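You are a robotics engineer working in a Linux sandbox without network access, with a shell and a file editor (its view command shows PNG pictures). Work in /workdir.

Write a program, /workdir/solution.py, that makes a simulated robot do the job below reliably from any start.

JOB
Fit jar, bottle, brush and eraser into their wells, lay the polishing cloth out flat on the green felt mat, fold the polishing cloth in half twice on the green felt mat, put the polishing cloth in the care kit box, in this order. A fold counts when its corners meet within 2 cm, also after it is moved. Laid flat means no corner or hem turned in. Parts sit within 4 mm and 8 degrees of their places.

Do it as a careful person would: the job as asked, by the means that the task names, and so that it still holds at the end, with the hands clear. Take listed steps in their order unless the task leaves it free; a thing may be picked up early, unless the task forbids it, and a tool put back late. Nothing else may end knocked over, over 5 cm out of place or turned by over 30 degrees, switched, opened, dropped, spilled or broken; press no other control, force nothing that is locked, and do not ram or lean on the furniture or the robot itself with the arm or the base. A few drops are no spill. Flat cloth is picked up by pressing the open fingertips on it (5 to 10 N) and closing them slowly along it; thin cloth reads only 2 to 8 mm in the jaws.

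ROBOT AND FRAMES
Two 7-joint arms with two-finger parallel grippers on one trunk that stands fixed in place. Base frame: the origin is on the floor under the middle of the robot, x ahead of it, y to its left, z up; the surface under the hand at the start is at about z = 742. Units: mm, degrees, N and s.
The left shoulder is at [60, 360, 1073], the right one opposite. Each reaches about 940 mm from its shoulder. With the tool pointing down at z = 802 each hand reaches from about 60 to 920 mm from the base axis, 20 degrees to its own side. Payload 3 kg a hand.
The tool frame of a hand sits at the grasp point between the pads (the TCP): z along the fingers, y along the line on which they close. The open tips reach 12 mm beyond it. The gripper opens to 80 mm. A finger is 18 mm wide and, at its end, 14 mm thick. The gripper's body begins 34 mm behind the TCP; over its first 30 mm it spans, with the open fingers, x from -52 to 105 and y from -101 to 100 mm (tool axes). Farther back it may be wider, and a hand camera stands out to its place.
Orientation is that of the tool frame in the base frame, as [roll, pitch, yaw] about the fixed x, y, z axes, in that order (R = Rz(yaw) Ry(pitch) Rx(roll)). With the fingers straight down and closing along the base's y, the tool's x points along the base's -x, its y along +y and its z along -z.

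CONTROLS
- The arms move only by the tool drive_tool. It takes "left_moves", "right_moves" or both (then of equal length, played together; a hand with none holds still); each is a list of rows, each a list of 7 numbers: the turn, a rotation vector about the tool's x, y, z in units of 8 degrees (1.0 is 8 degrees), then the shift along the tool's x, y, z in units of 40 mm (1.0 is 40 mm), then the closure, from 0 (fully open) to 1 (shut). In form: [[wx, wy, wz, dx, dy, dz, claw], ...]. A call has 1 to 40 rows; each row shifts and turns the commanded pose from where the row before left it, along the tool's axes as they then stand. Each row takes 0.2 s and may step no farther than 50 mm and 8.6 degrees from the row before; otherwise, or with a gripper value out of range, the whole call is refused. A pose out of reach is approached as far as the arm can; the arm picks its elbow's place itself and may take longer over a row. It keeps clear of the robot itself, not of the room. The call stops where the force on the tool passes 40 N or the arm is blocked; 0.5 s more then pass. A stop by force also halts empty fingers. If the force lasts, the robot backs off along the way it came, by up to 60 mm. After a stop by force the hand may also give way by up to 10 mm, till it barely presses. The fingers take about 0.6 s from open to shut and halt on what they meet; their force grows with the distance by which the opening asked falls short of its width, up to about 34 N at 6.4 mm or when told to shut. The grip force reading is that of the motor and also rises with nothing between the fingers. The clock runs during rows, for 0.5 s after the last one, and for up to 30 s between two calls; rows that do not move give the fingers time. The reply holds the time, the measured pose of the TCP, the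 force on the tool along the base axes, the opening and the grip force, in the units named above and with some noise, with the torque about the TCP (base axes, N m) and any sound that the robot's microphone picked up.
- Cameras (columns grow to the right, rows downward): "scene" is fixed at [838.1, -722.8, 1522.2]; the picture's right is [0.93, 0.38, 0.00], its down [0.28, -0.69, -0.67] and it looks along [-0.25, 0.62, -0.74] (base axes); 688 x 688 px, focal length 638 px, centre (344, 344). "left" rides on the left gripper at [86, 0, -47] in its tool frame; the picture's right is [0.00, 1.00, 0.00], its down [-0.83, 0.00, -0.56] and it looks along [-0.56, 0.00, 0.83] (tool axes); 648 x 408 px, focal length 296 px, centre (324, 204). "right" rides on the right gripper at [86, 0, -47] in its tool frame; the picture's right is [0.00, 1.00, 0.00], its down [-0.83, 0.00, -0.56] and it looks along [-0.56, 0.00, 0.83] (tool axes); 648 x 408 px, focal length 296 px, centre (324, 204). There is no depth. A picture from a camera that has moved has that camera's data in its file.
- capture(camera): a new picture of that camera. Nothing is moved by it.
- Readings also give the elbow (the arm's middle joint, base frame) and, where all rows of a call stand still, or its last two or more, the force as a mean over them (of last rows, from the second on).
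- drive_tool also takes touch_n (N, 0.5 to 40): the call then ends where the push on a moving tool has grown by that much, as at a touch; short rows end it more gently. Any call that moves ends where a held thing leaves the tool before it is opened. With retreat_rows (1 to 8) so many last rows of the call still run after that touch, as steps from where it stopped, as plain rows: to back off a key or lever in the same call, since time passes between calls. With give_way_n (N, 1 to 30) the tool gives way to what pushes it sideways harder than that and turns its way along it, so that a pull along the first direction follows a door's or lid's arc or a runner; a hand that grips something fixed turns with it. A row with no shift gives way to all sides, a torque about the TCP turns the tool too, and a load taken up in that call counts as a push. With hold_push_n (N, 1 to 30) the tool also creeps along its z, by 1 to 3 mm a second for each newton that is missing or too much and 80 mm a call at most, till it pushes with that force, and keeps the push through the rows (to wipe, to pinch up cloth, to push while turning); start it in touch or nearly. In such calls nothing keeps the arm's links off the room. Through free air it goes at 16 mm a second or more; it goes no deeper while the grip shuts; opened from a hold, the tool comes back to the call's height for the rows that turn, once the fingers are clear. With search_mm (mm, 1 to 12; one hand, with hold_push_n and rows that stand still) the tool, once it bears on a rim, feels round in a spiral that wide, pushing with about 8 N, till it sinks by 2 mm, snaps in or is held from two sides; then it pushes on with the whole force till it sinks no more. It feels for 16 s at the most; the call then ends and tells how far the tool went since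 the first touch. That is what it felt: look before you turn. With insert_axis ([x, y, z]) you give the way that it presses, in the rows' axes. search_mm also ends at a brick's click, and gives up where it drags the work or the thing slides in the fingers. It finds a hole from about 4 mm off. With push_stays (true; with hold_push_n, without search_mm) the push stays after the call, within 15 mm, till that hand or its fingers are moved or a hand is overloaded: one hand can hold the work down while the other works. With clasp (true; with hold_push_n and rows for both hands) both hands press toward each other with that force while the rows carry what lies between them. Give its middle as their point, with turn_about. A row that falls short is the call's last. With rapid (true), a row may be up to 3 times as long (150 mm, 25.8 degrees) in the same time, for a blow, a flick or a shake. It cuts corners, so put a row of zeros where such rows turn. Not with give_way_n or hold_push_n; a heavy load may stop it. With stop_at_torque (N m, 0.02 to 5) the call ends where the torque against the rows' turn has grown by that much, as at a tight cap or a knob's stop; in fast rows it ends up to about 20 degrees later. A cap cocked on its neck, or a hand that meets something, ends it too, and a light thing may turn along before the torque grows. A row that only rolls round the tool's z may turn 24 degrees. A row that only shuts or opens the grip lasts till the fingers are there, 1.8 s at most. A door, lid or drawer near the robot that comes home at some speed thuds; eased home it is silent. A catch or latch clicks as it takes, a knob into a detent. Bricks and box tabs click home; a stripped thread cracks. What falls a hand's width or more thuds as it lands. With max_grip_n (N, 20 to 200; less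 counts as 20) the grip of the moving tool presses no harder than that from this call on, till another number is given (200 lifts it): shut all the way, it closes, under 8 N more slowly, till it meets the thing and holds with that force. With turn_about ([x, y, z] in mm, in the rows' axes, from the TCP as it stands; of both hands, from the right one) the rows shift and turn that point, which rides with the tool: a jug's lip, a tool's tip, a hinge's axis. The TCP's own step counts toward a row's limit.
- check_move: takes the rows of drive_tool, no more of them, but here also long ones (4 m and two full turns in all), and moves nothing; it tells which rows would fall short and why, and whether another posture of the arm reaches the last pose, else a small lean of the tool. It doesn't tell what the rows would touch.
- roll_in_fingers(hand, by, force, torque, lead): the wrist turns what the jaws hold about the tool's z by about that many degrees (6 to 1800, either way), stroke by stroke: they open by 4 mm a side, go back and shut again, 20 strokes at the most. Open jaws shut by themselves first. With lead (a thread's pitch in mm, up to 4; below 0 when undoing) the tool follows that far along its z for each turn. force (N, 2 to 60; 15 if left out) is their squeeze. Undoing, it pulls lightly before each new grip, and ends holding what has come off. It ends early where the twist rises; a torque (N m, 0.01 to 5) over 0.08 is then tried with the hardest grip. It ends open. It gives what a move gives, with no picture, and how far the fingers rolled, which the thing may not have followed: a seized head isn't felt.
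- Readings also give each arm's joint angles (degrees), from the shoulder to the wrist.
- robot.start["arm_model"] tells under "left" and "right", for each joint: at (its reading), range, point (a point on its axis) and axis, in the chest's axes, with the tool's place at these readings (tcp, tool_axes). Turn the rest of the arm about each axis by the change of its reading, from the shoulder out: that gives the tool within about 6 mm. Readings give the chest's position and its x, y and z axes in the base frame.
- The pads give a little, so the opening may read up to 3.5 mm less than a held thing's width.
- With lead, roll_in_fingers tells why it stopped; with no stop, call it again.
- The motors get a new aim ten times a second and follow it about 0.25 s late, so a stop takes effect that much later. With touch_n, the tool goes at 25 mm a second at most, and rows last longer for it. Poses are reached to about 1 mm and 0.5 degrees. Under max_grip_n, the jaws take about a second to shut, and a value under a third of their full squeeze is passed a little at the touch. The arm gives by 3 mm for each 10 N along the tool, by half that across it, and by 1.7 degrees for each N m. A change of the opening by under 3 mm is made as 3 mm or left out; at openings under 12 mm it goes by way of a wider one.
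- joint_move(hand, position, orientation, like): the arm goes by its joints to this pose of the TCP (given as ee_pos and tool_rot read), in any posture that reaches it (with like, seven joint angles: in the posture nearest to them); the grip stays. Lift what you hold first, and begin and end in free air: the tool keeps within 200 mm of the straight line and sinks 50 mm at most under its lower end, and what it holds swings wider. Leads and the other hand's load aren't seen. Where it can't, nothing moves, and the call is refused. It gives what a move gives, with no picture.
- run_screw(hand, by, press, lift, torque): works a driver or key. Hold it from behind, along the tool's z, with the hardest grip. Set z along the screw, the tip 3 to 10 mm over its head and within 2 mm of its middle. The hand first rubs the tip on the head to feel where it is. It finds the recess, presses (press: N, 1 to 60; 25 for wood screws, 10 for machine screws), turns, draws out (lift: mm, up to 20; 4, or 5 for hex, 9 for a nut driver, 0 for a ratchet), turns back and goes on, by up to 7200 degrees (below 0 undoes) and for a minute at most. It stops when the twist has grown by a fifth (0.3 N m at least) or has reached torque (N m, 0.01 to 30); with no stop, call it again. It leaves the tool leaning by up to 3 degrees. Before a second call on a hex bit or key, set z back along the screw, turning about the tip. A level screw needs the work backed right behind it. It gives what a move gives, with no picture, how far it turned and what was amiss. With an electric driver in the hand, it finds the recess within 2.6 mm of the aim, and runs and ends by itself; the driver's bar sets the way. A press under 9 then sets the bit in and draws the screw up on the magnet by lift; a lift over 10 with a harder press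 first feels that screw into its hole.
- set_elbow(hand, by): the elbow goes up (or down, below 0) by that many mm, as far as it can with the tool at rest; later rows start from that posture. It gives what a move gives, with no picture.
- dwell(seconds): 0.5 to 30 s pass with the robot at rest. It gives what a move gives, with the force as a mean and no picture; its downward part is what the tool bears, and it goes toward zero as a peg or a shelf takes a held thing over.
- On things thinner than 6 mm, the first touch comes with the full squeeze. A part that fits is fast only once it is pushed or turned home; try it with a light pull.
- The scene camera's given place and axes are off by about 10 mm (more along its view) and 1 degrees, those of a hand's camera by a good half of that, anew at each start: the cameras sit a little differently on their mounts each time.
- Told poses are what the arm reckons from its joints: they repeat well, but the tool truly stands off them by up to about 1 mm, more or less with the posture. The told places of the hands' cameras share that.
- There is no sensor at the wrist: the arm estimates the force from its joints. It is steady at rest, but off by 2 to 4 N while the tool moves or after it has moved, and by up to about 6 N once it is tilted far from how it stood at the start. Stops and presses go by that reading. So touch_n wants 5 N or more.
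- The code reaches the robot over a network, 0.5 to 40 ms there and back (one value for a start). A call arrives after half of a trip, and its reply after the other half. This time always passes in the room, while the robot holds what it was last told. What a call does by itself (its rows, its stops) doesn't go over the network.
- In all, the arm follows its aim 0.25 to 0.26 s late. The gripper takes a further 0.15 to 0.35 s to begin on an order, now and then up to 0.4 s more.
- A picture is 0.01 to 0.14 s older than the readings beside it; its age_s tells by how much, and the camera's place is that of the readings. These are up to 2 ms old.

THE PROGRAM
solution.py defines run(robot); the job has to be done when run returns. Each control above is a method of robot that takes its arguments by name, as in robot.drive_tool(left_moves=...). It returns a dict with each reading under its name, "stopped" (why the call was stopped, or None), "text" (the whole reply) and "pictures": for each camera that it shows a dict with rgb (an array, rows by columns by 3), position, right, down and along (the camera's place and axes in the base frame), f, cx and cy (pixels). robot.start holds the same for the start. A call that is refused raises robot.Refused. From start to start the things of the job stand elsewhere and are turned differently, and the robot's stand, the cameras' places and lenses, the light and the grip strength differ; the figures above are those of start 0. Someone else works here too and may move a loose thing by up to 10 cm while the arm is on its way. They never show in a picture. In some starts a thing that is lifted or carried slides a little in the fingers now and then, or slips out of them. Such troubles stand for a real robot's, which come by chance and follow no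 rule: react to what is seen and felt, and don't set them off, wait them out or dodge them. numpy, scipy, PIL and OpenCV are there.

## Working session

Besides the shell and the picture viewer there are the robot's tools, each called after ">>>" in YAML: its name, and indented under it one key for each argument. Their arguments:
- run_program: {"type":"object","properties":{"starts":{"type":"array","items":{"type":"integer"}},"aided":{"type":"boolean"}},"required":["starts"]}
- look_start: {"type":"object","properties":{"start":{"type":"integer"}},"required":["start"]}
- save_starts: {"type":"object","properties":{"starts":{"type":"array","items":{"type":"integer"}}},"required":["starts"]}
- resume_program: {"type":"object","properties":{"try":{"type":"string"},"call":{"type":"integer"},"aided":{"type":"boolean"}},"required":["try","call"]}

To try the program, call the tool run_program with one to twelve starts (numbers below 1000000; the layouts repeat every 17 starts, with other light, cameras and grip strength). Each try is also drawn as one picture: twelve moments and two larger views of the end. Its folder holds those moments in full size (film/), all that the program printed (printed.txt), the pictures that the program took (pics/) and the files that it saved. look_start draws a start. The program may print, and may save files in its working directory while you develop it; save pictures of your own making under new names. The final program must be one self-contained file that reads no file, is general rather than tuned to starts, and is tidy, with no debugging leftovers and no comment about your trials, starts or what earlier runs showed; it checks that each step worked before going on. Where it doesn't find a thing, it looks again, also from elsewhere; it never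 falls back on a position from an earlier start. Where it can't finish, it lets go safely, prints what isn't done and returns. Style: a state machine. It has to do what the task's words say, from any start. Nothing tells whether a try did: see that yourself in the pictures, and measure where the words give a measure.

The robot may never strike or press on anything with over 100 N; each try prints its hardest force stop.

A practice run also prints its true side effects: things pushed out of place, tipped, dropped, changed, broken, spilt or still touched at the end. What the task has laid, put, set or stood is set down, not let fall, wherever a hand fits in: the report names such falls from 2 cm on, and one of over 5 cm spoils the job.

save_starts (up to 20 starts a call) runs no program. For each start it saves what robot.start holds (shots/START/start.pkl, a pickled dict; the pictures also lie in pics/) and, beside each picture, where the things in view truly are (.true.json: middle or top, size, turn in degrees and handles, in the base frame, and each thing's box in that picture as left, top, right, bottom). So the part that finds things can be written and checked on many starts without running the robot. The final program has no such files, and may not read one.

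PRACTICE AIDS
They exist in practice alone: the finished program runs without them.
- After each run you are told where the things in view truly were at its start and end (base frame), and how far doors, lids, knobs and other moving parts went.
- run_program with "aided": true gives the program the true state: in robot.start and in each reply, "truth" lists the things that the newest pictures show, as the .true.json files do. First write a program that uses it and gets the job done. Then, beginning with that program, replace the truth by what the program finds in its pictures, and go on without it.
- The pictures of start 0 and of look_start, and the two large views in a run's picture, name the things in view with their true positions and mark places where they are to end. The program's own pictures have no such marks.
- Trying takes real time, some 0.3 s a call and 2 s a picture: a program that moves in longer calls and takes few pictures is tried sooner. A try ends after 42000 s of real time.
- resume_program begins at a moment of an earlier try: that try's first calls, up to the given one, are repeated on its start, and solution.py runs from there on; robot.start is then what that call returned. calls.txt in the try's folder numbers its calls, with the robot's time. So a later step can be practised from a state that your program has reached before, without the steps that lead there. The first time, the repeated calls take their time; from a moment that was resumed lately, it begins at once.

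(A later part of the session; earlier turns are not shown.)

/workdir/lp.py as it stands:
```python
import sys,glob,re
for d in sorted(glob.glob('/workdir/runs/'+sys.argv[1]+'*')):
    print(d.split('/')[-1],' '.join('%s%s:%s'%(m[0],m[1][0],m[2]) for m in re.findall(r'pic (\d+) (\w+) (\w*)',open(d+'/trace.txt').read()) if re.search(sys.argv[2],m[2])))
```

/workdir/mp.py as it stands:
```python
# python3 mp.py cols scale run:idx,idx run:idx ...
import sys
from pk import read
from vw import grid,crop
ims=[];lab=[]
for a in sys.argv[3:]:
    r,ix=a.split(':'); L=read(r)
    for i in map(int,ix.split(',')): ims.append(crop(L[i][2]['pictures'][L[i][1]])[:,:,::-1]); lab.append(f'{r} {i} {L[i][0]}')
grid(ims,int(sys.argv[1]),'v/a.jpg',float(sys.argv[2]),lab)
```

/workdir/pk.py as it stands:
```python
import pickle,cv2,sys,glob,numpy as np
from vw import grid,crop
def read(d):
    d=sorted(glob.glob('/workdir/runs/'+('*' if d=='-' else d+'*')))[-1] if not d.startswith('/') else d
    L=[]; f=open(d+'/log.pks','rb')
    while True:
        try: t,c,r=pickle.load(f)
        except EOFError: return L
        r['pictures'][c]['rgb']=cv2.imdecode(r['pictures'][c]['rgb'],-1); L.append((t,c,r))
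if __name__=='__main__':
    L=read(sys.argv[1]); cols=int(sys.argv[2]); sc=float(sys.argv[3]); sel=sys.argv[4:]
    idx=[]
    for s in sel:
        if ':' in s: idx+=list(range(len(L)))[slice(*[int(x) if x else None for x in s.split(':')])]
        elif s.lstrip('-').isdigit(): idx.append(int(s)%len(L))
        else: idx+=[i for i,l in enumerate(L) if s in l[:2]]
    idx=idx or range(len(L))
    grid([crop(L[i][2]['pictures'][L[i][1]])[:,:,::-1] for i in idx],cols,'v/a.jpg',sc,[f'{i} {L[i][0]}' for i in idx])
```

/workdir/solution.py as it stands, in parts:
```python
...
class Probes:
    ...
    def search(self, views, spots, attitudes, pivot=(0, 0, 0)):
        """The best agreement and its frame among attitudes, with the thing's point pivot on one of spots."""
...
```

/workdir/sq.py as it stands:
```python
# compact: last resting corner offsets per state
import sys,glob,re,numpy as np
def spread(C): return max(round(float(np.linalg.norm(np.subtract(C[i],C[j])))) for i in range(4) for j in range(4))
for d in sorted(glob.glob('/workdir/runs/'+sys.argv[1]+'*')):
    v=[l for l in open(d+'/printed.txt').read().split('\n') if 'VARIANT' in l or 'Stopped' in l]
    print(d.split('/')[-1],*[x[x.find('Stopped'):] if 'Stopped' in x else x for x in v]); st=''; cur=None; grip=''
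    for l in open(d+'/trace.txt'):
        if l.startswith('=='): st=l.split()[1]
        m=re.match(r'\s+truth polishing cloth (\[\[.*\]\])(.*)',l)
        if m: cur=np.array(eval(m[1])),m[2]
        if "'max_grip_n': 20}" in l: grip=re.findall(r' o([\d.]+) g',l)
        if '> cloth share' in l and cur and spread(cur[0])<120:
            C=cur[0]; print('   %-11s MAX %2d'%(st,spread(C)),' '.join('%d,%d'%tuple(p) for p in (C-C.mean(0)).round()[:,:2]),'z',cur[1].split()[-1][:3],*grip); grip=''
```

>>> run_program:
  starts: [85,86,87,88,89,90,91,92,93,94,95,96]
  aided: true

```text
start 85: the program ran to its end; ended at 378 s after 276 calls; force stops 0; side effects: none; picture: runs/074_start85/film.png
truly, at the start (base frame, mm): shoe cream jar middle [779.0, 175.0, 763.0], turned 117.0 degrees; sole wash bottle middle [700.0, -106.0, 788.0], turned -44.0 degrees; polish brush middle [730.0, 13.0, 760.0], turned -164.0 degrees; suede eraser middle [550.0, 39.0, 758.0], turned -73.0 degrees; polishing cloth middle [722.0, 337.0, 753.0], its own corners [[606.0, 411.0, 744.0], [550.0, 291.0, 743.0], [836.0, 297.0, 743.0], [887.0, 400.0, 749.0]], 40% lying open; green felt mat top [710.0, 35.0, 742.0], turned 90.0 degrees; care kit box top [616.0, -270.0, 746.0], turned -90.0 degrees; care kit box middle [655.0, -270.0, 755.0], turned -90.0 degrees
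truly, at the end (base frame, mm): shoe cream jar middle [758.0, -204.0, 771.0], turned 91.0 degrees; sole wash bottle middle [756.0, -263.0, 796.0], turned -44.0 degrees; polish brush middle [774.0, -328.0, 768.0], turned -90.0 degrees; suede eraser middle [736.0, -328.0, 766.0], turned -90.0 degrees; polishing cloth middle [597.0, -268.0, 752.0], its own corners [[524.0, -201.0, 750.0], [516.0, -219.0, 765.0], [514.0, -222.0, 772.0], [523.0, -201.0, 747.0]], 27% lying open; green felt mat top [710.0, 35.0, 742.0], turned 90.0 degrees; care kit box top [616.0, -270.0, 746.0], turned -90.0 degrees; number one cube middle [580.0, 590.0, 754.0], turned -96.0 degrees; harbour style block middle [642.0, 595.0, 754.0], turned -87.0 degrees; dune style block middle [580.0, 680.0, 754.0], turned -90.0 degrees; care kit box middle [655.0, -270.0, 755.0], turned -90.0 degrees; number zero cube middle [642.0, 680.0, 754.0], turned -82.0 degrees
VARIANT f1lean 1 f2 0 tap -9 aside 25
stand_part inspect_part smooth_cloth smooth_cloth centre_cloth fold_once fold_twice stow_cloth check_all

start 86: the program ran to its end; ended at 371 s after 279 calls; force stops 0; side effects: none; picture: runs/074_start86/film.png
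truly, at the start (base frame, mm): shoe cream jar middle [771.0, 137.0, 763.0], turned 8.0 degrees; sole wash bottle middle [644.0, 92.0, 788.0], turned 176.0 degrees; polish brush middle [727.0, -63.0, 760.0], turned -42.0 degrees; suede eraser middle [636.0, -26.0, 758.0], turned 113.0 degrees; polishing cloth middle [732.0, 289.0, 753.0], its own corners [[635.0, 385.0, 744.0], [553.0, 282.0, 743.0], [834.0, 224.0, 743.0], [907.0, 314.0, 749.0]], 39% lying open; green felt mat top [710.0, 35.0, 742.0], turned 90.0 degrees; care kit box top [616.0, -270.0, 746.0], turned -90.0 degrees; care kit box middle [655.0, -270.0, 755.0], turned -90.0 degrees
truly, at the end (base frame, mm): shoe cream jar middle [758.0, -206.0, 771.0], turned -4.0 degrees; sole wash bottle middle [758.0, -263.0, 796.0], turned 175.0 degrees; polish brush middle [773.0, -330.0, 768.0], turned -90.0 degrees; suede eraser middle [735.0, -330.0, 766.0], turned 90.0 degrees; polishing cloth middle [611.0, -270.0, 751.0], its own corners [[540.0, -195.0, 749.0], [552.0, -194.0, 752.0], [523.0, -218.0, 747.0], [542.0, -193.0, 747.0]], 29% lying open; green felt mat top [710.0, 35.0, 742.0], turned 90.0 degrees; care kit box top [616.0, -271.0, 746.0], turned -90.0 degrees; number one cube middle [580.0, 590.0, 754.0], turned -96.0 degrees; harbour style block middle [642.0, 595.0, 754.0], turned -87.0 degrees; dune style block middle [580.0, 680.0, 754.0], turned -90.0 degrees; care kit box middle [655.0, -271.0, 755.0], turned -90.0 degrees; number zero cube middle [642.0, 680.0, 754.0], turned -82.0 degrees
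VARIANT f1lean 0 f2 1 tap -9 aside 0
stand_part inspect_part smooth_cloth smooth_cloth centre_cloth fold_once fold_twice stow_cloth check_all

start 87: the program ran to its end; ended at 902 s after 569 calls; force stops 0; side effects: none; picture: runs/074_start87/film.png
truly, at the start (base frame, mm): shoe cream jar middle [651.0, -90.0, 763.0], turned 116.0 degrees; sole wash bottle middle [700.0, 81.0, 788.0], turned -176.0 degrees; polish brush middle [536.0, -148.0, 760.0], turned -88.0 degrees; suede eraser middle [670.0, -206.0, 758.0], turned -46.0 degrees; polishing cloth middle [694.0, 240.0, 753.0], its own corners [[586.0, 324.0, 744.0], [517.0, 210.0, 743.0], [804.0, 189.0, 743.0], [865.0, 286.0, 746.0]], 40% lying open; green felt mat top [710.0, -65.0, 742.0], turned 90.0 degrees; care kit box top [616.0, -370.0, 746.0], turned -90.0 degrees; care kit box middle [655.0, -370.0, 755.0], turned -90.0 degrees; number one cube middle [580.0, 490.0, 754.0], turned -96.0 degrees
truly, at the end (base frame, mm): shoe cream jar middle [757.0, -305.0, 771.0], turned 116.0 degrees; sole wash bottle middle [758.0, -362.0, 796.0], turned -176.0 degrees; polish brush middle [774.0, -428.0, 768.0], turned -90.0 degrees; suede eraser middle [736.0, -428.0, 766.0], turned 90.0 degrees; polishing cloth middle [604.0, -365.0, 751.0], its own corners [[529.0, -301.0, 751.0], [550.0, -292.0, 752.0], [516.0, -323.0, 767.0], [517.0, -293.0, 749.0]], 29% lying open; green felt mat top [710.0, -65.0, 742.0], turned 90.0 degrees; care kit box top [617.0, -370.0, 746.0], turned -90.0 degrees; number one cube middle [580.0, 490.0, 754.0], turned -96.0 degrees; dune style block middle [580.0, 580.0, 754.0], turned -90.0 degrees; harbour style block middle [642.0,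 495.0, 754.0], turned -87.0 degrees; number zero cube middle [642.0, 580.0, 754.0], turned -82.0 degrees; care kit box middle [656.0, -370.0, 755.0], turned -90.0 degrees; meadow style block middle [704.0, 580.0, 754.0], turned -88.0 degrees; sale header middle [780.0, 510.0, 781.0], turned -90.0 degrees; header rack middle [780.0, 510.0, 750.0], turned -90.0 degrees
VARIANT f1lean 1 f2 1 tap -9 aside 25
smooth_cloth smooth_cloth centre_cloth fold_once fold_twice fold_twice fold_twice fold_twice fold_twice fold_twice fold_twice fold_twice fold_twice fold_twice fold_twice fold_twice fold_twice stow_cloth check_all

start 88: the program ran to its end; ended at 344 s after 267 calls; force stops 0; side effects: none; picture: runs/074_start88/film.png
truly, at the start (base frame, mm): shoe cream jar middle [721.0, 160.0, 763.0], turned -170.0 degrees; sole wash bottle middle [563.0, -6.0, 788.0], turned 32.0 degrees; polish brush middle [727.0, 20.0, 760.0], turned -111.0 degrees; suede eraser middle [626.0, 75.0, 758.0], turned 134.0 degrees; polishing cloth middle [723.0, 269.0, 753.0], its own corners [[615.0, 352.0, 744.0], [546.0, 240.0, 743.0], [833.0, 218.0, 743.0], [892.0, 317.0, 747.0]], 38% lying open; green felt mat top [710.0, 35.0, 742.0], turned 90.0 degrees; care kit box top [616.0, -270.0, 746.0], turned -90.0 degrees; care kit box middle [655.0, -270.0, 755.0], turned -90.0 degrees; number one cube middle [580.0, 590.0, 754.0], turned -96.0 degrees; harbour style block middle [642.0, 595.0, 754.0], turned -87.0 degrees; sale header middle [780.0, 610.0, 781.0], turned -90.0 degrees; dune style block middle [580.0, 680.0, 754.0], turned -90.0 degrees; number zero cube middle [642.0, 680.0, 754.0], turned -82.0 degrees; header rack middle [780.0, 610.0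, 750.0], turned -90.0 degrees; meadow style block middle [704.0, 680.0, 754.0], turned -88.0 degrees
truly, at the end (base frame, mm): shoe cream jar middle [756.0, -205.0, 771.0], turned -170.0 degrees; sole wash bottle middle [757.0, -262.0, 796.0], turned 32.0 degrees; polish brush middle [773.0, -329.0, 768.0], turned -90.0 degrees; suede eraser middle [735.0, -329.0, 766.0], turned 90.0 degrees; polishing cloth middle [612.0, -262.0, 751.0], its own corners [[541.0, -182.0, 748.0], [555.0, -179.0, 752.0], [540.0, -204.0, 753.0], [539.0, -193.0, 747.0]], 27% lying open; green felt mat top [710.0, 35.0, 742.0], turned 90.0 degrees; care kit box top [616.0, -271.0, 746.0], turned -90.0 degrees; number one cube middle [580.0, 590.0, 754.0], turned -96.0 degrees; harbour style block middle [642.0, 595.0, 754.0], turned -87.0 degrees; care kit box middle [655.0, -271.0, 755.0], turned -90.0 degrees
VARIANT f1lean 0 f2 2 tap -9 aside 0
smooth_cloth smooth_cloth centre_cloth fold_once fold_twice stow_cloth stow_cloth check_all

start 89: the program ran to its end; ended at 359 s after 274 calls; force stops 0; side effects: none; picture: runs/074_start89/film.png
truly, at the start (base frame, mm): shoe cream jar middle [574.0, 50.0, 763.0], turned 173.0 degrees; sole wash bottle middle [753.0, 34.0, 788.0], turned 107.0 degrees; polish brush middle [727.0, -106.0, 760.0], turned 113.0 degrees; suede eraser middle [575.0, -182.0, 758.0], turned 45.0 degrees; polishing cloth middle [705.0, 216.0, 753.0], its own corners [[593.0, 294.0, 744.0], [530.0, 177.0, 743.0], [818.0, 170.0, 743.0], [873.0, 269.0, 750.0]], 38% lying open; green felt mat top [710.0, -65.0, 742.0], turned 90.0 degrees; care kit box top [616.0, -370.0, 746.0], turned -90.0 degrees; care kit box middle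 [655.0, -370.0, 755.0], turned -90.0 degrees; number one cube middle [580.0, 490.0, 754.0], turned -96.0 degrees; harbour style block middle [642.0, 495.0, 754.0], turned -87.0 degrees; sale header middle [780.0, 510.0, 781.0], turned -90.0 degrees; dune style block middle [580.0, 580.0, 754.0], turned -90.0 degrees; number zero cube middle [642.0, 580.0, 754.0], turned -82.0 degrees; header rack middle [780.0, 510.0, 750.0], turned -90.0 degrees; meadow style block middle [704.0, 580.0, 754.0], turned -88.0 degrees
truly, at the end (base frame, mm): shoe cream jar middle [756.0, -304.0, 771.0], turned 173.0 degrees; sole wash bottle middle [758.0, -362.0, 796.0], turned 107.0 degrees; polish brush middle [774.0, -428.0, 768.0], turned 90.0 degrees; suede eraser middle [735.0, -428.0, 766.0], turned 90.0 degrees; polishing cloth middle [609.0, -365.0, 752.0], its own corners [[538.0, -282.0, 750.0], [560.0, -293.0, 754.0], [540.0, -311.0, 751.0], [536.0, -277.0, 747.0]], 29% lying open; green felt mat top [710.0, -65.0, 742.0], turned 90.0 degrees; care kit box top [616.0, -370.0, 746.0], turned -90.0 degrees; care kit box middle [655.0, -370.0, 755.0], turned -90.0 degrees
VARIANT f1lean 1 f2 2 tap -9 aside 25
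inspect_part smooth_cloth smooth_cloth centre_cloth fold_once fold_twice stow_cloth check_all

start 90: the program ran to its end; ended at 475 s after 364 calls; force stops 0; side effects: none; picture: runs/074_start90/film.png
truly, at the start (base frame, mm): shoe cream jar middle [588.0, 87.0, 763.0], turned 40.0 degrees; sole wash bottle middle [768.0, -9.0, 788.0], turned -25.0 degrees; polish brush middle [497.0, -53.0, 760.0], turned 88.0 degrees; suede eraser middle [638.0, 172.0, 758.0], turned -173.0 degrees; polishing cloth middle [704.0, 322.0, 753.0], its own corners [[604.0, 415.0, 744.0], [526.0, 306.0, 743.0], [809.0, 261.0, 743.0], [877.0, 353.0, 747.0]], 39% lying open; green felt mat top [710.0, 35.0, 742.0], turned 90.0 degrees; care kit box top [616.0, -270.0, 746.0], turned -90.0 degrees; care kit box middle [655.0, -270.0, 755.0], turned -90.0 degrees; number one cube middle [580.0, 590.0, 754.0], turned -96.0 degrees; harbour style block middle [642.0, 595.0, 754.0], turned -87.0 degrees; sale header middle [780.0, 610.0, 781.0], turned -90.0 degrees; dune style block middle [580.0, 680.0, 754.0], turned -90.0 degrees; number zero cube middle [642.0, 680.0, 754.0], turned -82.0 degrees; header rack middle [780.0, 610.0, 750.0], turned -90.0 degrees
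truly, at the end (base frame, mm): shoe cream jar middle [757.0, -203.0, 771.0], turned 39.0 degrees; sole wash bottle middle [758.0, -261.0, 796.0], turned -26.0 degrees; polish brush middle [773.0, -328.0, 768.0], turned -90.0 degrees; suede eraser middle [735.0, -327.0, 766.0], turned 91.0 degrees; polishing cloth middle [599.0, -262.0, 751.0], its own corners [[526.0, -189.0, 748.0], [535.0, -188.0, 751.0], [516.0, -220.0, 771.0], [525.0, -195.0, 747.0]], 29% lying open; green felt mat top [710.0, 35.0, 742.0], turned 90.0 degrees; care kit box top [616.0, -270.0, 746.0], turned -90.0 degrees; care kit box middle [655.0, -270.0, 755.0], turned -90.0 degrees
VARIANT f1lean 0 f2 0 tap -16 aside 25
inspect_part inspect_part inspect_part stand_part inspect_part smooth_cloth smooth_cloth centre_cloth fold_once fold_twice stow_cloth check_all

start 91: the program ran to its end; ended at 925 s after 579 calls; force stops 0; side effects: none; picture: runs/074_start91/film.png
truly, at the start (base frame, mm): shoe cream jar middle [612.0, 60.0, 763.0], turned 175.0 degrees; sole wash bottle middle [605.0, -69.0, 788.0], turned 27.0 degrees; polish brush middle [724.0, -10.0, 760.0], turned 103.0 degrees; suede eraser middle [579.0, -191.0, 758.0], turned 137.0 degrees; polishing cloth middle [695.0, 201.0, 753.0], its own corners [[602.0, 300.0, 744.0], [516.0, 198.0, 743.0], [795.0, 133.0, 743.0], [871.0, 219.0, 750.0]], 39% lying open; green felt mat top [710.0, -65.0, 742.0], turned 90.0 degrees; care kit box top [616.0, -370.0, 746.0], turned -90.0 degrees; care kit box middle [655.0, -370.0, 755.0], turned -90.0 degrees; number one cube middle [580.0, 490.0, 754.0], turned -96.0 degrees; harbour style block middle [642.0, 495.0, 754.0], turned -87.0 degrees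; sale header middle [780.0, 510.0, 781.0], turned -90.0 degrees
truly, at the end (base frame, mm): shoe cream jar middle [757.0, -305.0, 771.0], turned 176.0 degrees; sole wash bottle middle [759.0, -363.0, 796.0], turned 27.0 degrees; polish brush middle [775.0, -427.0, 768.0], turned 90.0 degrees; suede eraser middle [737.0, -427.0, 766.0], turned -90.0 degrees; polishing cloth middle [726.0, -9.0, 745.0], its own corners [[562.0, 14.0, 743.0], [830.0, 86.0, 743.0], [865.0, 92.0, 743.0], [573.0, 48.0, 744.0]], 55% lying open; green felt mat top [710.0, -65.0, 742.0], turned 90.0 degrees; care kit box top [617.0, -370.0, 746.0], turned -90.0 degrees; number one cube middle [580.0, 490.0, 754.0], turned -96.0 degrees; dune style block middle [580.0, 580.0, 754.0], turned -90.0 degrees; harbour style block middle [642.0, 495.0, 754.0], turned -87.0 degrees; number zero cube middle [642.0, 580.0, 754.0], turned -82.0 degrees; care kit box middle [656.0, -370.0, 755.0], turned -90.0 degrees; meadow style block middle [704.0, 580.0, 754.0], turned -88.0 degrees; sale header middle [780.0, 510.0, 781.0], turned -90.0 degrees; header rack middle [780.0, 510.0, 750.0], turned -90.0 degrees
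VARIANT f1lean 1 f2 0 tap -16 aside 0
smooth_cloth smooth_cloth centre_cloth fold_once fold_twice fold_twice fold_twice fold_twice fold_twice fold_twice fold_twice fold_twice fold_twice fold_twice fold_twice fold_twice fold_twice fold_twice Stopped: fold_twice does not succeed

start 92: the program ran to its end; ended at 379 s after 292 calls; force stops 0; side effects: none; picture: runs/074_start92/film.png
truly, at the start (base frame, mm): shoe cream jar middle [579.0, 15.0, 763.0], turned 118.0 degrees; sole wash bottle middle [666.0, -116.0, 788.0], turned -130.0 degrees; polish brush middle [592.0, -187.0, 760.0], turned 101.0 degrees; suede eraser middle [764.0, -23.0, 758.0], turned 144.0 degrees; polishing cloth middle [734.0, 223.0, 753.0], its own corners [[632.0, 314.0, 744.0], [555.0, 205.0, 743.0], [839.0, 164.0, 743.0], [907.0, 257.0, 749.0]], 39% lying open; green felt mat top [710.0, -65.0, 742.0], turned 90.0 degrees; care kit box top [616.0, -370.0, 746.0], turned -90.0 degrees; care kit box middle [655.0, -370.0, 755.0], turned -90.0 degrees
truly, at the end (base frame, mm): shoe cream jar middle [758.0, -305.0, 771.0], turned 115.0 degrees; sole wash bottle middle [758.0, -362.0, 796.0], turned -130.0 degrees; polish brush middle [773.0, -427.0, 768.0], turned 90.0 degrees; suede eraser middle [735.0, -428.0, 766.0], turned 90.0 degrees; polishing cloth middle [605.0, -366.0, 752.0], its own corners [[530.0, -294.0, 750.0], [540.0, -293.0, 751.0], [516.0, -321.0, 747.0], [531.0, -299.0, 747.0]], 28% lying open; green felt mat top [710.0, -65.0, 742.0], turned 90.0 degrees; care kit box top [616.0, -370.0, 746.0], turned -90.0 degrees; number one cube middle [580.0, 490.0, 754.0], turned -96.0 degrees; dune style block middle [580.0, 580.0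, 754.0], turned -90.0 degrees; harbour style block middle [642.0, 495.0, 754.0], turned -87.0 degrees; number zero cube middle [642.0, 580.0, 754.0], turned -82.0 degrees; care kit box middle [655.0, -370.0, 755.0], turned -90.0 degrees; meadow style block middle [704.0, 580.0, 754.0], turned -88.0 degrees; sale header middle [780.0, 510.0, 781.0], turned -90.0 degrees; header rack middle [780.0, 510.0, 750.0], turned -90.0 degrees
VARIANT f1lean 0 f2 1 tap -16 aside 25
inspect_part smooth_cloth smooth_cloth centre_cloth fold_once fold_twice stow_cloth stow_cloth check_all

start 93: the program ran to its end; ended at 448 s after 330 calls; force stops 0; side effects: none; picture: runs/074_start93/film.png
truly, at the start (base frame, mm): shoe cream jar middle [708.0, 9.0, 763.0], turned -91.0 degrees; sole wash bottle middle [650.0, 120.0, 788.0], turned -131.0 degrees; polish brush middle [580.0, 39.0, 760.0], turned 120.0 degrees; suede eraser middle [791.0, -45.0, 758.0], turned 76.0 degrees; polishing cloth middle [785.0, 337.0, 753.0], its own corners [[663.0, 399.0, 744.0], [617.0, 274.0, 743.0], [902.0, 307.0, 743.0], [945.0, 411.0, 750.0]], 39% lying open; green felt mat top [760.0, 35.0, 742.0], turned 90.0 degrees; care kit box top [666.0, -270.0, 746.0], turned -90.0 degrees; care kit box middle [705.0, -270.0, 755.0], turned -90.0 degrees; number one cube middle [630.0, 590.0, 754.0], turned -96.0 degrees; harbour style block middle [692.0, 595.0, 754.0], turned -87.0 degrees; dune style block middle [630.0, 680.0, 754.0], turned -90.0 degrees; sale header middle [830.0, 610.0, 781.0], turned -90.0 degrees
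truly, at the end (base frame, mm): shoe cream jar middle [808.0, -203.0, 771.0], turned -92.0 degrees; sole wash bottle middle [807.0, -261.0, 796.0], turned -131.0 degrees; polish brush middle [823.0, -329.0, 768.0], turned 90.0 degrees; suede eraser middle [786.0, -327.0, 766.0], turned 90.0 degrees; polishing cloth middle [663.0, -262.0, 750.0], its own corners [[597.0, -176.0, 747.0], [597.0, -175.0, 751.0], [587.0, -208.0, 752.0], [596.0, -193.0, 747.0]], 28% lying open; green felt mat top [760.0, 35.0, 742.0], turned 90.0 degrees; care kit box top [666.0, -270.0, 746.0], turned -90.0 degrees; number one cube middle [630.0, 590.0, 754.0], turned -96.0 degrees; harbour style block middle [692.0, 595.0, 754.0], turned -87.0 degrees; dune style block middle [630.0, 680.0, 754.0], turned -90.0 degrees; care kit box middle [705.0, -270.0, 755.0], turned -90.0 degrees; number zero cube middle [692.0, 680.0, 754.0], turned -82.0 degrees
VARIANT f1lean 1 f2 1 tap -16 aside 0
smooth_cloth smooth_cloth centre_cloth fold_once fold_twice fold_twice stow_cloth stow_cloth stow_cloth check_all

start 94: the program ran to its end; ended at 366 s after 274 calls; force stops 0; side effects: none; picture: runs/074_start94/film.png
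truly, at the start (base frame, mm): shoe cream jar middle [517.0, 16.0, 763.0], turned 84.0 degrees; sole wash bottle middle [618.0, -121.0, 788.0], turned 137.0 degrees; polish brush middle [494.0, -106.0, 760.0], turned -112.0 degrees; suede eraser middle [749.0, -63.0, 758.0], turned -34.0 degrees; polishing cloth middle [725.0, 167.0, 753.0], its own corners [[631.0, 264.0, 744.0], [546.0, 163.0, 743.0], [826.0, 99.0, 743.0], [900.0, 189.0, 748.0]], 39% lying open; green felt mat top [710.0, -115.0, 742.0], turned 90.0 degrees; care kit box top [616.0, -420.0, 746.0], turned -90.0 degrees; care kit box middle [655.0, -420.0, 755.0], turned -90.0 degrees; number one cube middle [580.0, 440.0, 754.0], turned -96.0 degrees; harbour style block middle [642.0, 445.0, 754.0], turned -87.0 degrees
truly, at the end (base frame, mm): shoe cream jar middle [757.0, -354.0, 771.0], turned 85.0 degrees; sole wash bottle middle [758.0, -412.0, 796.0], turned 137.0 degrees; polish brush middle [773.0, -477.0, 768.0], turned -90.0 degrees; suede eraser middle [735.0, -478.0, 766.0], turned -90.0 degrees; polishing cloth middle [603.0, -420.0, 751.0], its own corners [[534.0, -343.0, 749.0], [540.0, -341.0, 752.0], [519.0, -373.0, 747.0], [534.0, -345.0, 747.0]], 28% lying open; green felt mat top [710.0, -115.0, 742.0], turned 90.0 degrees; care kit box top [616.0, -420.0, 746.0], turned -90.0 degrees; number one cube middle [580.0, 440.0, 754.0], turned -96.0 degrees; dune style block middle [580.0, 530.0, 754.0], turned -90.0 degrees; harbour style block middle [642.0, 445.0, 754.0], turned -87.0 degrees; number zero cube middle [642.0, 530.0, 754.0], turned -82.0 degrees; care kit box middle [655.0, -420.0, 755.0], turned -90.0 degrees; meadow style block middle [704.0, 530.0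, 754.0], turned -88.0 degrees; sale header middle [780.0, 460.0, 781.0], turned -90.0 degrees; header rack middle [780.0, 460.0, 750.0], turned -90.0 degrees
VARIANT f1lean 0 f2 2 tap -16 aside 25
smooth_cloth smooth_cloth centre_cloth fold_once fold_twice stow_cloth stow_cloth check_all

start 95: the program ran to its end; ended at 827 s after 522 calls; force stops 0; side effects: none; picture: runs/074_start95/film.png
truly, at the start (base frame, mm): shoe cream jar middle [737.0, -102.0, 763.0], turned 55.0 degrees; sole wash bottle middle [649.0, -152.0, 788.0], turned -33.0 degrees; polish brush middle [583.0, -143.0, 760.0], turned -86.0 degrees; suede eraser middle [587.0, -61.0, 758.0], turned -165.0 degrees; polishing cloth middle [727.0, 243.0, 753.0], its own corners [[623.0, 332.0, 744.0], [550.0, 220.0, 743.0], [834.0, 187.0, 743.0], [899.0, 280.0, 749.0]], 39% lying open; green felt mat top [710.0, -15.0, 742.0], turned 90.0 degrees; care kit box top [616.0, -320.0, 746.0], turned -90.0 degrees; care kit box middle [655.0, -320.0, 755.0], turned -90.0 degrees
truly, at the end (base frame, mm): shoe cream jar middle [758.0, -254.0, 771.0], turned 53.0 degrees; sole wash bottle middle [758.0, -311.0, 796.0], turned -33.0 degrees; polish brush middle [773.0, -377.0, 768.0], turned -90.0 degrees; suede eraser middle [736.0, -378.0, 766.0], turned 90.0 degrees; polishing cloth middle [604.0, -316.0, 751.0], its own corners [[545.0, -230.0, 747.0], [526.0, -238.0, 747.0], [518.0, -262.0, 748.0], [536.0, -249.0, 747.0]], 29% lying open; green felt mat top [710.0, -15.0, 742.0], turned 90.0 degrees; care kit box top [616.0, -320.0, 746.0], turned -90.0 degrees; care kit box middle [655.0, -320.0, 755.0], turned -90.0 degrees; sale header middle [780.0,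 560.0, 781.0], turned -90.0 degrees
VARIANT f1lean 1 f2 2 tap -16 aside 0
inspect_part smooth_cloth smooth_cloth centre_cloth fold_once fold_twice fold_twice fold_twice fold_twice fold_twice fold_twice fold_twice fold_twice fold_twice fold_twice stow_cloth check_all

start 96: the program ran to its end; ended at 380 s after 292 calls; force stops 0; side effects: none; picture: runs/074_start96/film.png
truly, at the start (base frame, mm): shoe cream jar middle [764.0, -85.0, 763.0], turned 102.0 degrees; sole wash bottle middle [612.0, 65.0, 788.0], turned -176.0 degrees; polish brush middle [702.0, -7.0, 760.0], turned -34.0 degrees; suede eraser middle [555.0, 121.0, 758.0], turned -164.0 degrees; polishing cloth middle [719.0, 317.0, 753.0], its own corners [[605.0, 393.0, 744.0], [543.0, 277.0, 743.0], [832.0, 273.0, 743.0], [884.0, 377.0, 748.0]], 39% lying open; green felt mat top [710.0, 35.0, 742.0], turned 90.0 degrees; care kit box top [616.0, -270.0, 746.0], turned -90.0 degrees; care kit box middle [655.0, -270.0, 755.0], turned -90.0 degrees; number one cube middle [580.0, 590.0, 754.0], turned -96.0 degrees; harbour style block middle [642.0, 595.0, 754.0], turned -87.0 degrees
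truly, at the end (base frame, mm): shoe cream jar middle [757.0, -204.0, 771.0], turned 102.0 degrees; sole wash bottle middle [758.0, -263.0, 796.0], turned -176.0 degrees; polish brush middle [773.0, -328.0, 768.0], turned -90.0 degrees; suede eraser middle [734.0, -327.0, 766.0], turned 90.0 degrees; polishing cloth middle [609.0, -263.0, 751.0], its own corners [[538.0, -185.0, 749.0], [549.0, -184.0, 752.0], [524.0, -214.0, 747.0], [536.0, -194.0, 747.0]], 29% lying open; green felt mat top [710.0, 35.0, 742.0], turned 90.0 degrees; care kit box top [616.0, -270.0, 746.0], turned -90.0 degrees; number one cube middle [580.0, 590.0, 754.0], turned -96.0 degrees; harbour style block middle [642.0, 595.0, 754.0], turned -87.0 degrees; dune style block middle [580.0, 680.0, 754.0], turned -90.0 degrees; care kit box middle [655.0, -270.0, 755.0], turned -90.0 degrees; number zero cube middle [642.0, 680.0, 754.0], turned -82.0 degrees
VARIANT f1lean 0 f2 0 tap -9 aside 0
inspect_part smooth_cloth smooth_cloth centre_cloth fold_once fold_twice stow_cloth stow_cloth check_all
```

```bash
cd /workdir && python3 sq.py 074 | awk '!seen[$0]++' | cut -c1-110; python3 s2.py 074
```

```text
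074_start85 VARIANT f1lean 1 f2 0 tap -9 aside 25
   fold_twice  MAX 15 2,-6 8,-1 -4,7 -6,1 z 770 3.2 2.3
   tapped      MAX 15 3,-6 6,-2 -5,6 -4,1 z 770
   stow_cloth  MAX 15 6,4 2,6 -6,-6 0,-4 z 768
   check_all   MAX 34 5,10 -3,-8 -5,-11 4,10 z 775 5.1
074_start86 VARIANT f1lean 0 f2 1 tap -9 aside 0
   fold_twice  MAX 18 2,2 3,-10 -4,7 -1,0 z 776 3.3 3.7
   tapped      MAX 20 2,3 2,-11 -5,8 1,-1 z 777
   stow_cloth  MAX 23 -2,2 10,5 -8,-8 0,2 z 773
   check_all   MAX 38 1,5 13,6 -16,-18 3,7 z 775 8.5
074_start87 VARIANT f1lean 1 f2 1 tap -9 aside 25
   fold_twice  MAX 45 -4,-1 9,-27 0,13 -4,16 z 769 3.0 4.4
   tapped      MAX 45 -4,0 9,-28 -2,12 -4,16 z 770
   stow_cloth  MAX 43 1,-4 27,9 -14,-2 -14,-2 z 760
   check_all   MAX 48 1,1 22,10 -12,-21 -11,9 z 789 5.2
074_start88 VARIANT f1lean 0 f2 2 tap -9 aside 0
   fold_twice  MAX 22 3,0 8,-9 -3,4 -7,6 z 779 3.5 2.2
   tapped      MAX 19 4,0 6,-9 -4,4 -6,6 z 779
   stow_cloth  MAX 19 -1,4 9,7 -4,-6 -4,-6 z 774
   stow_cloth  MAX 21 -1,4 9,8 -4,-8 -5,-6 z 774 4.5
   check_all   MAX 29 -3,8 11,10 -4,-14 -5,-4 z 782 5.0
074_start89 VARIANT f1lean 1 f2 2 tap -9 aside 25
   fold_twice  MAX 14 2,0 4,-6 -4,1 -2,6 z 780 3.1 3.1
   tapped      MAX 14 2,1 2,-7 -5,1 1,6 z 776
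   stow_cloth  MAX 14 -1,2 7,4 0,-6 -5,0 z 769
   check_all   MAX 34 -6,9 16,-2 -4,-20 -8,14 z 771 6.0
074_start90 VARIANT f1lean 0 f2 0 tap -16 aside 25
   fold_twice  MAX 17 2,-2 5,-8 2,6 -8,4 z 768 3.4 3.6
   tapped      MAX 14 2,0 2,-9 0,5 -3,3 z 767
   stow_cloth  MAX 15 1,2 9,2 -6,0 -3,-4 z 766
   check_all   MAX 42 0,9 10,10 -10,-22 0,3 z 772 8.6
074_start91 VARIANT f1lean 1 f2 0 tap -16 aside 0 Stopped: fold_twice does not succeed
074_start92 VARIANT f1lean 0 f2 1 tap -16 aside 25
   fold_twice  MAX 15 4,0 3,-6 2,4 -8,2 z 777 3.2 4.0
   tapped      MAX 13 2,0 1,-8 1,5 -4,2 z 779
   stow_cloth  MAX 13 0,2 8,2 -5,0 -2,-4 z 775
   stow_cloth  MAX 22 1,4 10,4 -10,-6 -2,-4 z 776 2.2
   check_all   MAX 37 1,8 11,9 -13,-19 2,3 z 777 6.8
074_start93 VARIANT f1lean 1 f2 1 tap -16 aside 0
   fold_twice  MAX 25 7,-1 11,0 -5,4 -13,-3 z 765 4.1 4.1
   tapped      MAX 20 8,-2 9,0 -7,4 -10,-4 z 762
   stow_cloth  MAX 20 1,8 -1,10 -5,-8 4,-10 z 761
   stow_cloth  MAX 21 1,10 -1,10 -4,-10 4,-8 z 763 2.4
   stow_cloth  MAX 24 1,10 -1,10 -5,-12 5,-8 z 763 2.9
   check_all   MAX 34 3,12 3,13 -7,-20 2,-5 z 772 4.6
074_start94 VARIANT f1lean 0 f2 2 tap -16 aside 25
   fold_twice  MAX 18 4,-4 6,-6 -4,4 -8,4 z 778 3.5 2.2
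   tapped      MAX 16 4,-2 5,-7 -5,5 -3,5 z 778
   stow_cloth  MAX 16 2,4 6,6 -4,-6 -4,-4 z 771
   stow_cloth  MAX 24 2,7 8,8 -7,-11 -3,-4 z 773 3.2
   check_all   MAX 39 2,8 8,10 -13,-22 2,6 z 777 10.8
074_start95 VARIANT f1lean 1 f2 2 tap -16 aside 0
   fold_twice  MAX 33 10,-16 10,8 -1,10 -20,-2 z 770 3.6 4.5
   tapped      MAX 25 7,-14 7,7 -3,9 -12,-2 z 769
   stow_cloth  MAX 28 15,8 -7,8 -10,-4 2,-12 z 770
   check_all   MAX 42 14,15 -5,7 -13,-17 5,-4 z 772 4.9
074_start96 VARIANT f1lean 0 f2 0 tap -9 aside 0
   fold_twice  MAX 23 0,0 8,-9 0,5 -10,4 z 772 3.4 3.6
   tapped      MAX 19 3,1 5,-10 -1,5 -7,4 z 773
   stow_cloth  MAX 20 0,3 10,5 -6,-1 -4,-7 z 771
   stow_cloth  MAX 21 0,4 11,7 -6,-5 -4,-5 z 767 2.3
   check_all   MAX 39 1,9 12,10 -13,-20 -1,0 z 770 6.1
074 85 inset bot  6.1 top 13.0 along bot -1.6 top  4.5 F 28 26 yaw  -1 | 3.2 2.3 | 15 2,-6 8,-1 -4,7 -6,1
074 86 inset bot 10.5 top 14.3 along bot -2.2 top  3.9 F 27 27 yaw  -2 | 3.3 3.7 | 18 2,2 3,-10 -4,7 -1,0
074 87 inset bot 12.2 top 17.6 along bot -1.6 top  4.0 F 21 26 yaw  -1 | 2.6 2.2 | 289 
074 88 inset bot 12.0 top 15.7 along bot -3.1 top  5.5 F 30 25 yaw  -2 | 3.5 2.2 | 22 3,0 8,-9 -3,4 -7,6
074 89 inset bot  9.7 top 15.2 along bot -0.6 top  2.9 F 23 28 yaw  -0 | 3.1 3.1 | 14 2,0 4,-6 -4,1 -2,6
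074 90 inset bot  9.4 top 14.8 along bot  0.3 top  3.4 F 28 25 yaw  -2 | 3.4 3.6 | 17 2,-2 5,-8 2,6 -8,4
074 91 inset bot  6.4 top 15.4 along bot  4.6 top  3.6 F 20 24 yaw   0 | 2.7 2.3 | 278 
074 92 inset bot 12.3 top 15.7 along bot -0.9 top  4.6 F 23 28 yaw  -1 | 3.2 4.0 | 15 4,0 3,-6 2,4 -8,2
074 93 inset bot 10.5 top 14.5 along bot -0.7 top  2.9 F 23 21 yaw  -1 | 2.6 2.9 | 287 
074 94 inset bot 12.6 top 16.5 along bot -2.0 top  5.5 F 24 23 yaw  -1 | 3.5 2.2 | 18 4,-4 6,-6 -4,4 -8,4
074 95 inset bot  9.9 top 15.8 along bot -0.8 top  4.3 F 27 25 yaw  -1 | 2.5 2.2 | 295 
074 96 inset bot 10.6 top 15.0 along bot -0.4 top  5.1 F 27 26 yaw  -1 | 3.4 3.6 | 23 0,0 8,-9 0,5 -10,4
```

```bash
cd /workdir && python3 lp.py 074_start[89][690] 'stow|check_all'; grep -A22 "== stow_cloth" runs/074_start86/trace.txt | cut -c1-230 | head -40
```

```text
074_start86 64r:stow_cloth 65r:stow_cloth 66r:stow_cloth 67r:stow_cloth 68r:stow_cloth 69r:check_all
074_start89 63r:stow_cloth 64r:stow_cloth 65r:stow_cloth 66r:stow_cloth 67r:stow_cloth 68r:check_all
074_start90 81r:stow_cloth 82r:stow_cloth 83r:stow_cloth 84r:stow_cloth 85r:stow_cloth 86r:check_all
074_start96 62r:stow_cloth 63r:stow_cloth 64r:stow_cloth 65r:stow_cloth 66r:stow_cloth 67r:stow_cloth 68r:stow_cloth 69r:stow_cloth 70r:check_all
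== stow_cloth  (after call 255)
#256 t=344.4 real 2 n=4   | r [617.0, -38.7, 890.2] [-179.8, -0.1, -90.1] F[-0.1, 0.2, -0.4] o79.9 g0
#257 t=347.1 real 5 n=11   | r [594.5, -21.4, 1029.7] [-179.9, -20.1, -163.6] F[-0.3, 0.7, -2.1] o79.9 g0
#258 pic 64 right stow_cloth
     truth polishing cloth [[544, 35, 745], [557, 38, 747], [538, 25, 746], [547, 35, 743]] 0.26 773.0
     truth care kit box [616, -271, 746]
     truth care kit box [655, -271, 755]
   > cloth share 0.284 yaw 0.0 [618. -41.] [[543, 36], [536, -120], [696, -110], [697, 43]] [156, 160, 153, 154, 211, 229] TRUE ([13, 23, 14, 4, 12, 11], (0.26, 773.0))
#259 t=347.9 real 2 n=1   | r [594.6, -21.5, 1029.7] [-179.9, -20.1, -163.5] F[-0.2, 0.4, -1.8] o79.9 g0
#260 t=349.4 real 3 n=5   | r [616.9, -105.9, 890.0] [175.8, -0.1, -177.4] F[0.3, 0.3, -0.7] o46.2 g0
#261 pic 65 right stow_cloth
     truth care kit box [616, -271, 746]
     truth care kit box [655, -271, 755]
#262 t=350.3 real 2 n=2   | r [618.0, -105.5, 800.8] [175.8, 0.0, -177.4] F[0.3, 0.1, 0.4] o46.2 g0
#263 t=351.4 real 4 n=3   | r [617.2, -105.2, 759.3] [175.8, -0.1, -177.4] F[0.7, -0.5, 1.1] o46.2 g0
#264 t=352.5 real 7 n=3   | r [617.1, -105.3, 757.2] [176.2, 0.1, -177.4] F[-0.8, -2.5, 7.2] o46.2 g0
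#265 t=354.2 real 12 n=6 {'max_grip_n': 200}  | r [618.1, -91.8, 757.5] [175.7, 0.4, -177.4] F[1.4, -3.9, 5.8] o17.8 g5
#266 t=355.8 real 11 n=3   | r [616.5, -89.0, 759.9] [175.8, 0.2, -177.4] F[0.6, -1.1, -0.3] o19.2 g0
#267 t=357.3 real 12 n=1 {'max_grip_n': 20}  | r [617.2, -88.8, 762.6] [176.1, 0.0, -177.5] F[-1.2, -2.1, 5.1] o8.5 g17
#268 pic 66 right stow_cloth
     truth polishing cloth [[544, 38, 745], [557, 41, 747], [538, 28, 746], [548, 37, 743]] 0.25 776.0
     truth care kit box [616, -271, 746]
     truth care kit box [655, -271, 755]
```

```bash
cd /workdir && sed -n '/== stow_cloth/,$p' runs/074_start86/trace.txt | grep -v "care kit" | tail -18 | cut -c1-200; python3 mp.py 3 0.75 074_start86:65,66,67,68,69 074_start89:65,66,67,68 074_start90:83,84,86
```

```text
#269 t=360.2 real 27 n=12   | r [611.3, -199.9, 811.8] [150.0, 0.2, 179.7] F[0.5, 1.3, -0.1] o4.1 g18
#270 pic 67 right stow_cloth
     truth polishing cloth [[542, -82, 745], [555, -79, 748], [529, -108, 744], [545, -81, 743]] 0.22 833.0
#271 t=363.2 real 40 n=12   | r [610.8, -324.9, 789.3] [150.0, 0.1, 179.8] F[0.4, 1.9, 0.9] o4.1 g18
#272 pic 68 right stow_cloth
     truth polishing cloth [[540, -195, 749], [552, -194, 752], [523, -223, 747], [543, -193, 747]] 0.24 811.0
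#273 t=364.3 real 10 n=1   | r [610.8, -324.8, 789.3] [150.0, 0.1, 179.8] F[0.5, 1.8, 1.0] o24.1 g0
#274 t=365.6 real 16 n=4   | r [610.5, -344.7, 824.6] [150.0, 0.1, 179.7] F[0.0, 0.7, -0.1] o24.1 g0
   cpu 0.3
== check_all  (after call 274)
#275 t=366.7 real 3 n=3   | r [610.4, -345.3, 889.3] [150.0, 0.2, 179.8] F[1.3, 0.1, 1.3] o24.1 g0
#276 t=368.4 real 5 n=6   | r [603.4, -268.9, 1030.6] [179.9, -20.1, -175.1] F[-0.2, 0.2, -1.8] o79.9 g0
#277 pic 69 right check_all
     truth polishing cloth [[540, -195, 749], [552, -194, 752], [523, -218, 747], [542, -193, 747]] 0.29 775.0
   > cloth share 0.286 yaw 2.3 [ 610. -272.] [[539, -196], [531, -354], [686, -344], [691, -188]] [158, 155, 156, 152, 209, 231] TRUE ([12, 38, 31, 3, 29, 11], (0.29, 775.0))
   cpu 0.1
#278 t=369.2 real 2 n=1   | l [430.4, 419.2, 1001.7] [-180.0, -0.3, 180.0] F[1.6, 0.0, 0.6] o79.9 g0 | r [603.3, -269.1, 1030.7] [179.9, -20.1, -175.1] F[0.0, 0.0, -1.9] o79.9 g0
#279 t=371.1 real 6 n=7   | l [430.2, 420.3, 1000.4] [179.9, 0.1, 180.0] F[-0.3, -0.3, -0.3] o79.9 g0 | r [429.8, -440.2, 1000.4] [180.0, -0.1, 179.8] F[0.3, 1.4, 0.1] o79.9 g0
```

View /workdir/v/a.jpg

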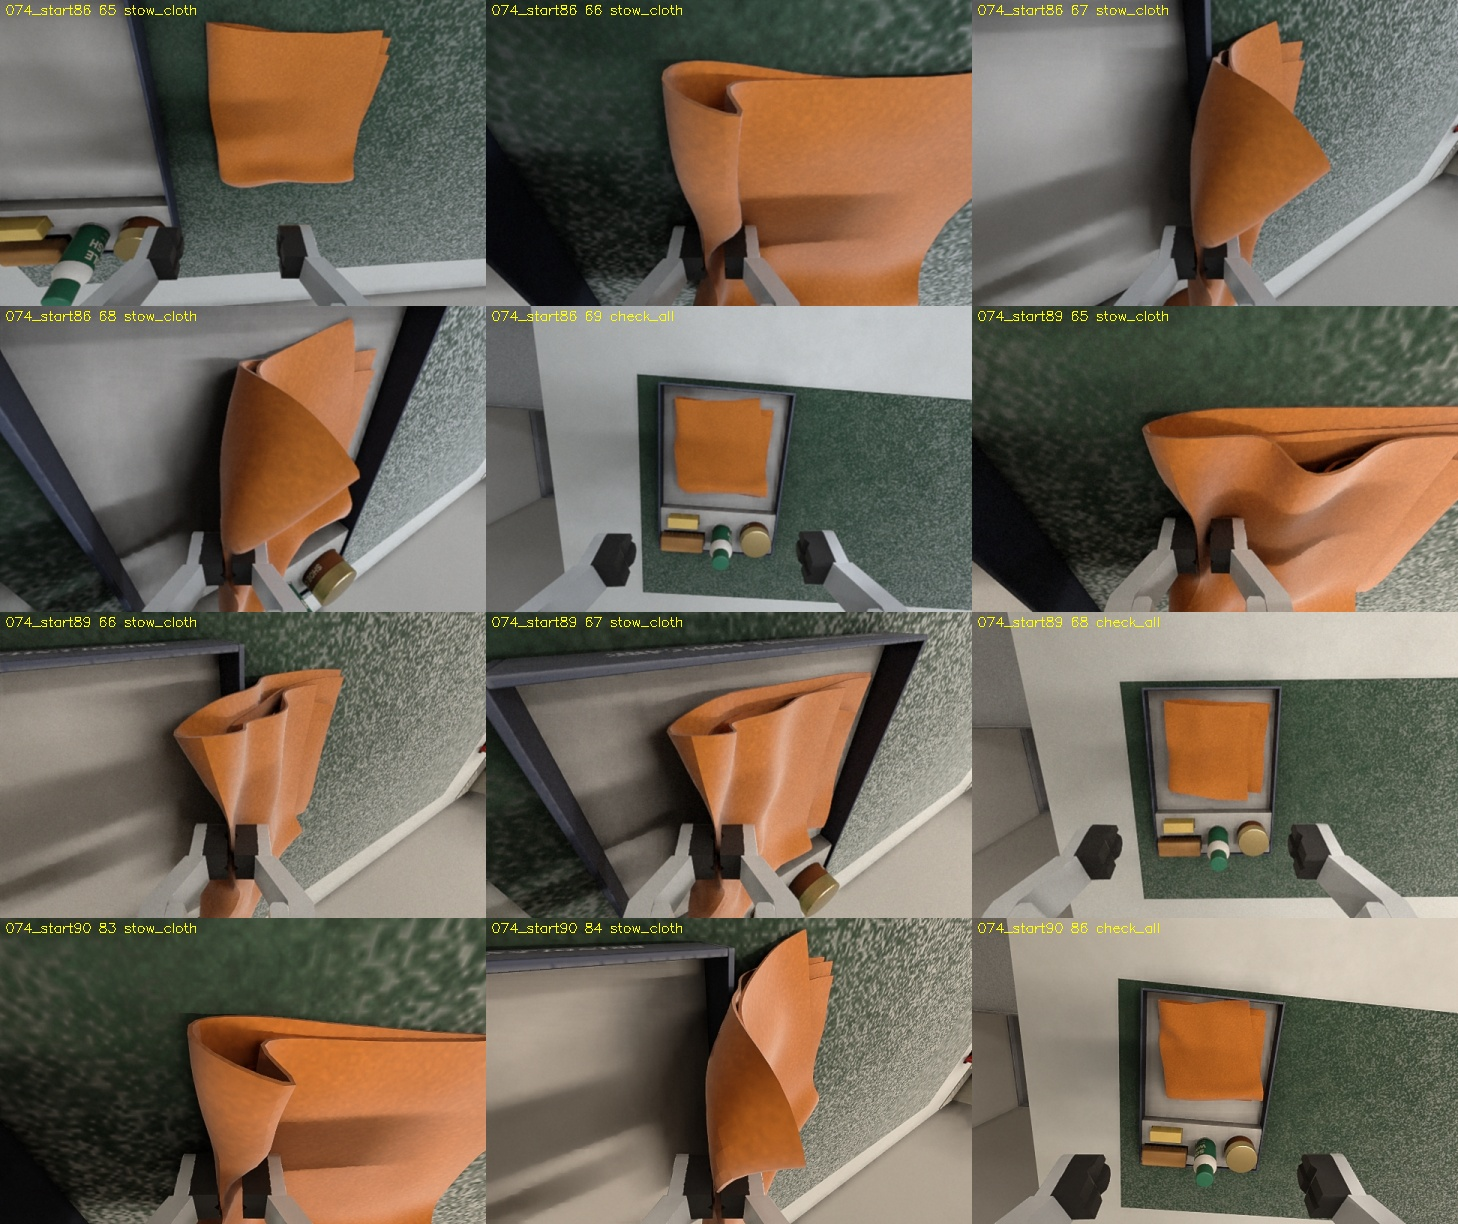

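```bash
cd /workdir && wc old_cloth1.txt x1.py x2.py; ls runs | sed 's/_start.*//' | uniq -c | awk '{printf "%s:%s ",$2,$1}'; echo; python3 - <<'E'
import glob,re,os
seen=set()
for d in sorted(glob.glob('runs/*')):
    r=os.path.basename(d)[:3]
    if not os.path.exists(d+'/solution.py'): continue
    s=open(d+'/solution.py').read()
    new=[]
    for m in re.finditer(r'def (\w+)\(.*\):\n\s+"""(.*?)(?:"""|\n)',s):
        if m[0] not in seen and re.search('cloth|fold|pinch|layer|edge|corner|ridge|strip',m[2]): new.append(m[1]+': '+m[2][:130])
        seen.add(m[0])
    for n in new: print(r,n)
E
```

```text
  227  1290 11009 old_cloth1.txt
   45   173  2976 x1.py
   41   162  2709 x2.py
  313  1625 16694 total
002:1 003:1 004:1 005:1 006:1 007:1 008:1 009:1 010:1 011:1 012:1 013:1 014:1 015:1 016:1 017:1 018:1 019:1 020:1 021:1 022:1 023:1 024:1 025:1 026:1 027:1 028:1 029:1 030:1 031:1 032:1 033:1 034:1 035:1 036:1 037:1 038:1 039:1 040:1 041:1 042:1 043:1 044:1 045:1 046:1 047:1 048:1 049:1 050:1 051:1 052:4 053:1 054:6 056:12 057:6 058:1 059:1 060:1 061:1 062:1 063:1 064:1 065:1 066:1 067:1 068:12 069:12 070:12 071:1 072:1 073:12 074:12 
054 fit: Moves models, and the mounts of cameras, till their outlines lie on the edges in views.
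057 fit_part: Fits a part by its edges; shift and turn give its freedom along and about its own axes.
058 stayed: Whether a later picture still shows cloth all over it, but for slack along the rim.
058 home: Where the flat cloth is folded.
058 see_cloth: Looks from above, from one place after another, till the cloth's whole rim has been seen.
058 slide_cloth: Presses the open fingertips on the cloth and slides it over the mat. Returns the way that is left.
058 smooth_cloth: Draws the cloth out by one side after another; what trails behind unrolls on the felt.
058 pinch: Presses the open fingertips on the cloth and closes them along it. Returns whether both hands hold.
058 fold: Folds the cloth across its length. Returns whether the hands held it to the end.
058 turn_strip: Turns the once folded cloth a quarter, so that its open side faces left.
058 turn_packet: Turns the folded cloth a quarter, so that its last fold faces the box.
068 folded: Whether it has the outline of a cloth folded in half so many times.
068 touching: The pose at the height where the fingertips just meet flat cloth.
068 home: Where the cloth's middle should be for folding.
068 bear_down: Presses open fingertips on the cloth, by as much as the arms give under that force. Returns the aims.
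068 slide_cloth: Presses the open fingertips on the cloth and slides it over the mat, if it still lies where it did.
068 pinch: Gathers a ridge under the pressed fingertips, then takes the pressure off and shuts them on it.
068 fold: Folds the cloth along the line through two points. Returns whether the hands held it to the end.
068 smooth_cloth: Draws the cloth along the mat by its leading edge; what trails behind unrolls on the felt.
068 centre_cloth: Draws the flat cloth to where it is folded, by the edge that leads on the way there.
069 worst_corner: Of the points where its edges would meet, the one farthest off the rim: how far, the point, its bearing.
069 unpinch: Lets a pinched ridge go and spreads it flat again.
069 free_corner: Lifts the cloth beside a corner that is turned in, so that it falls free, and lays it down trailing.
070 unpinch: Lets a pinched ridge go and spreads it flat again.
```

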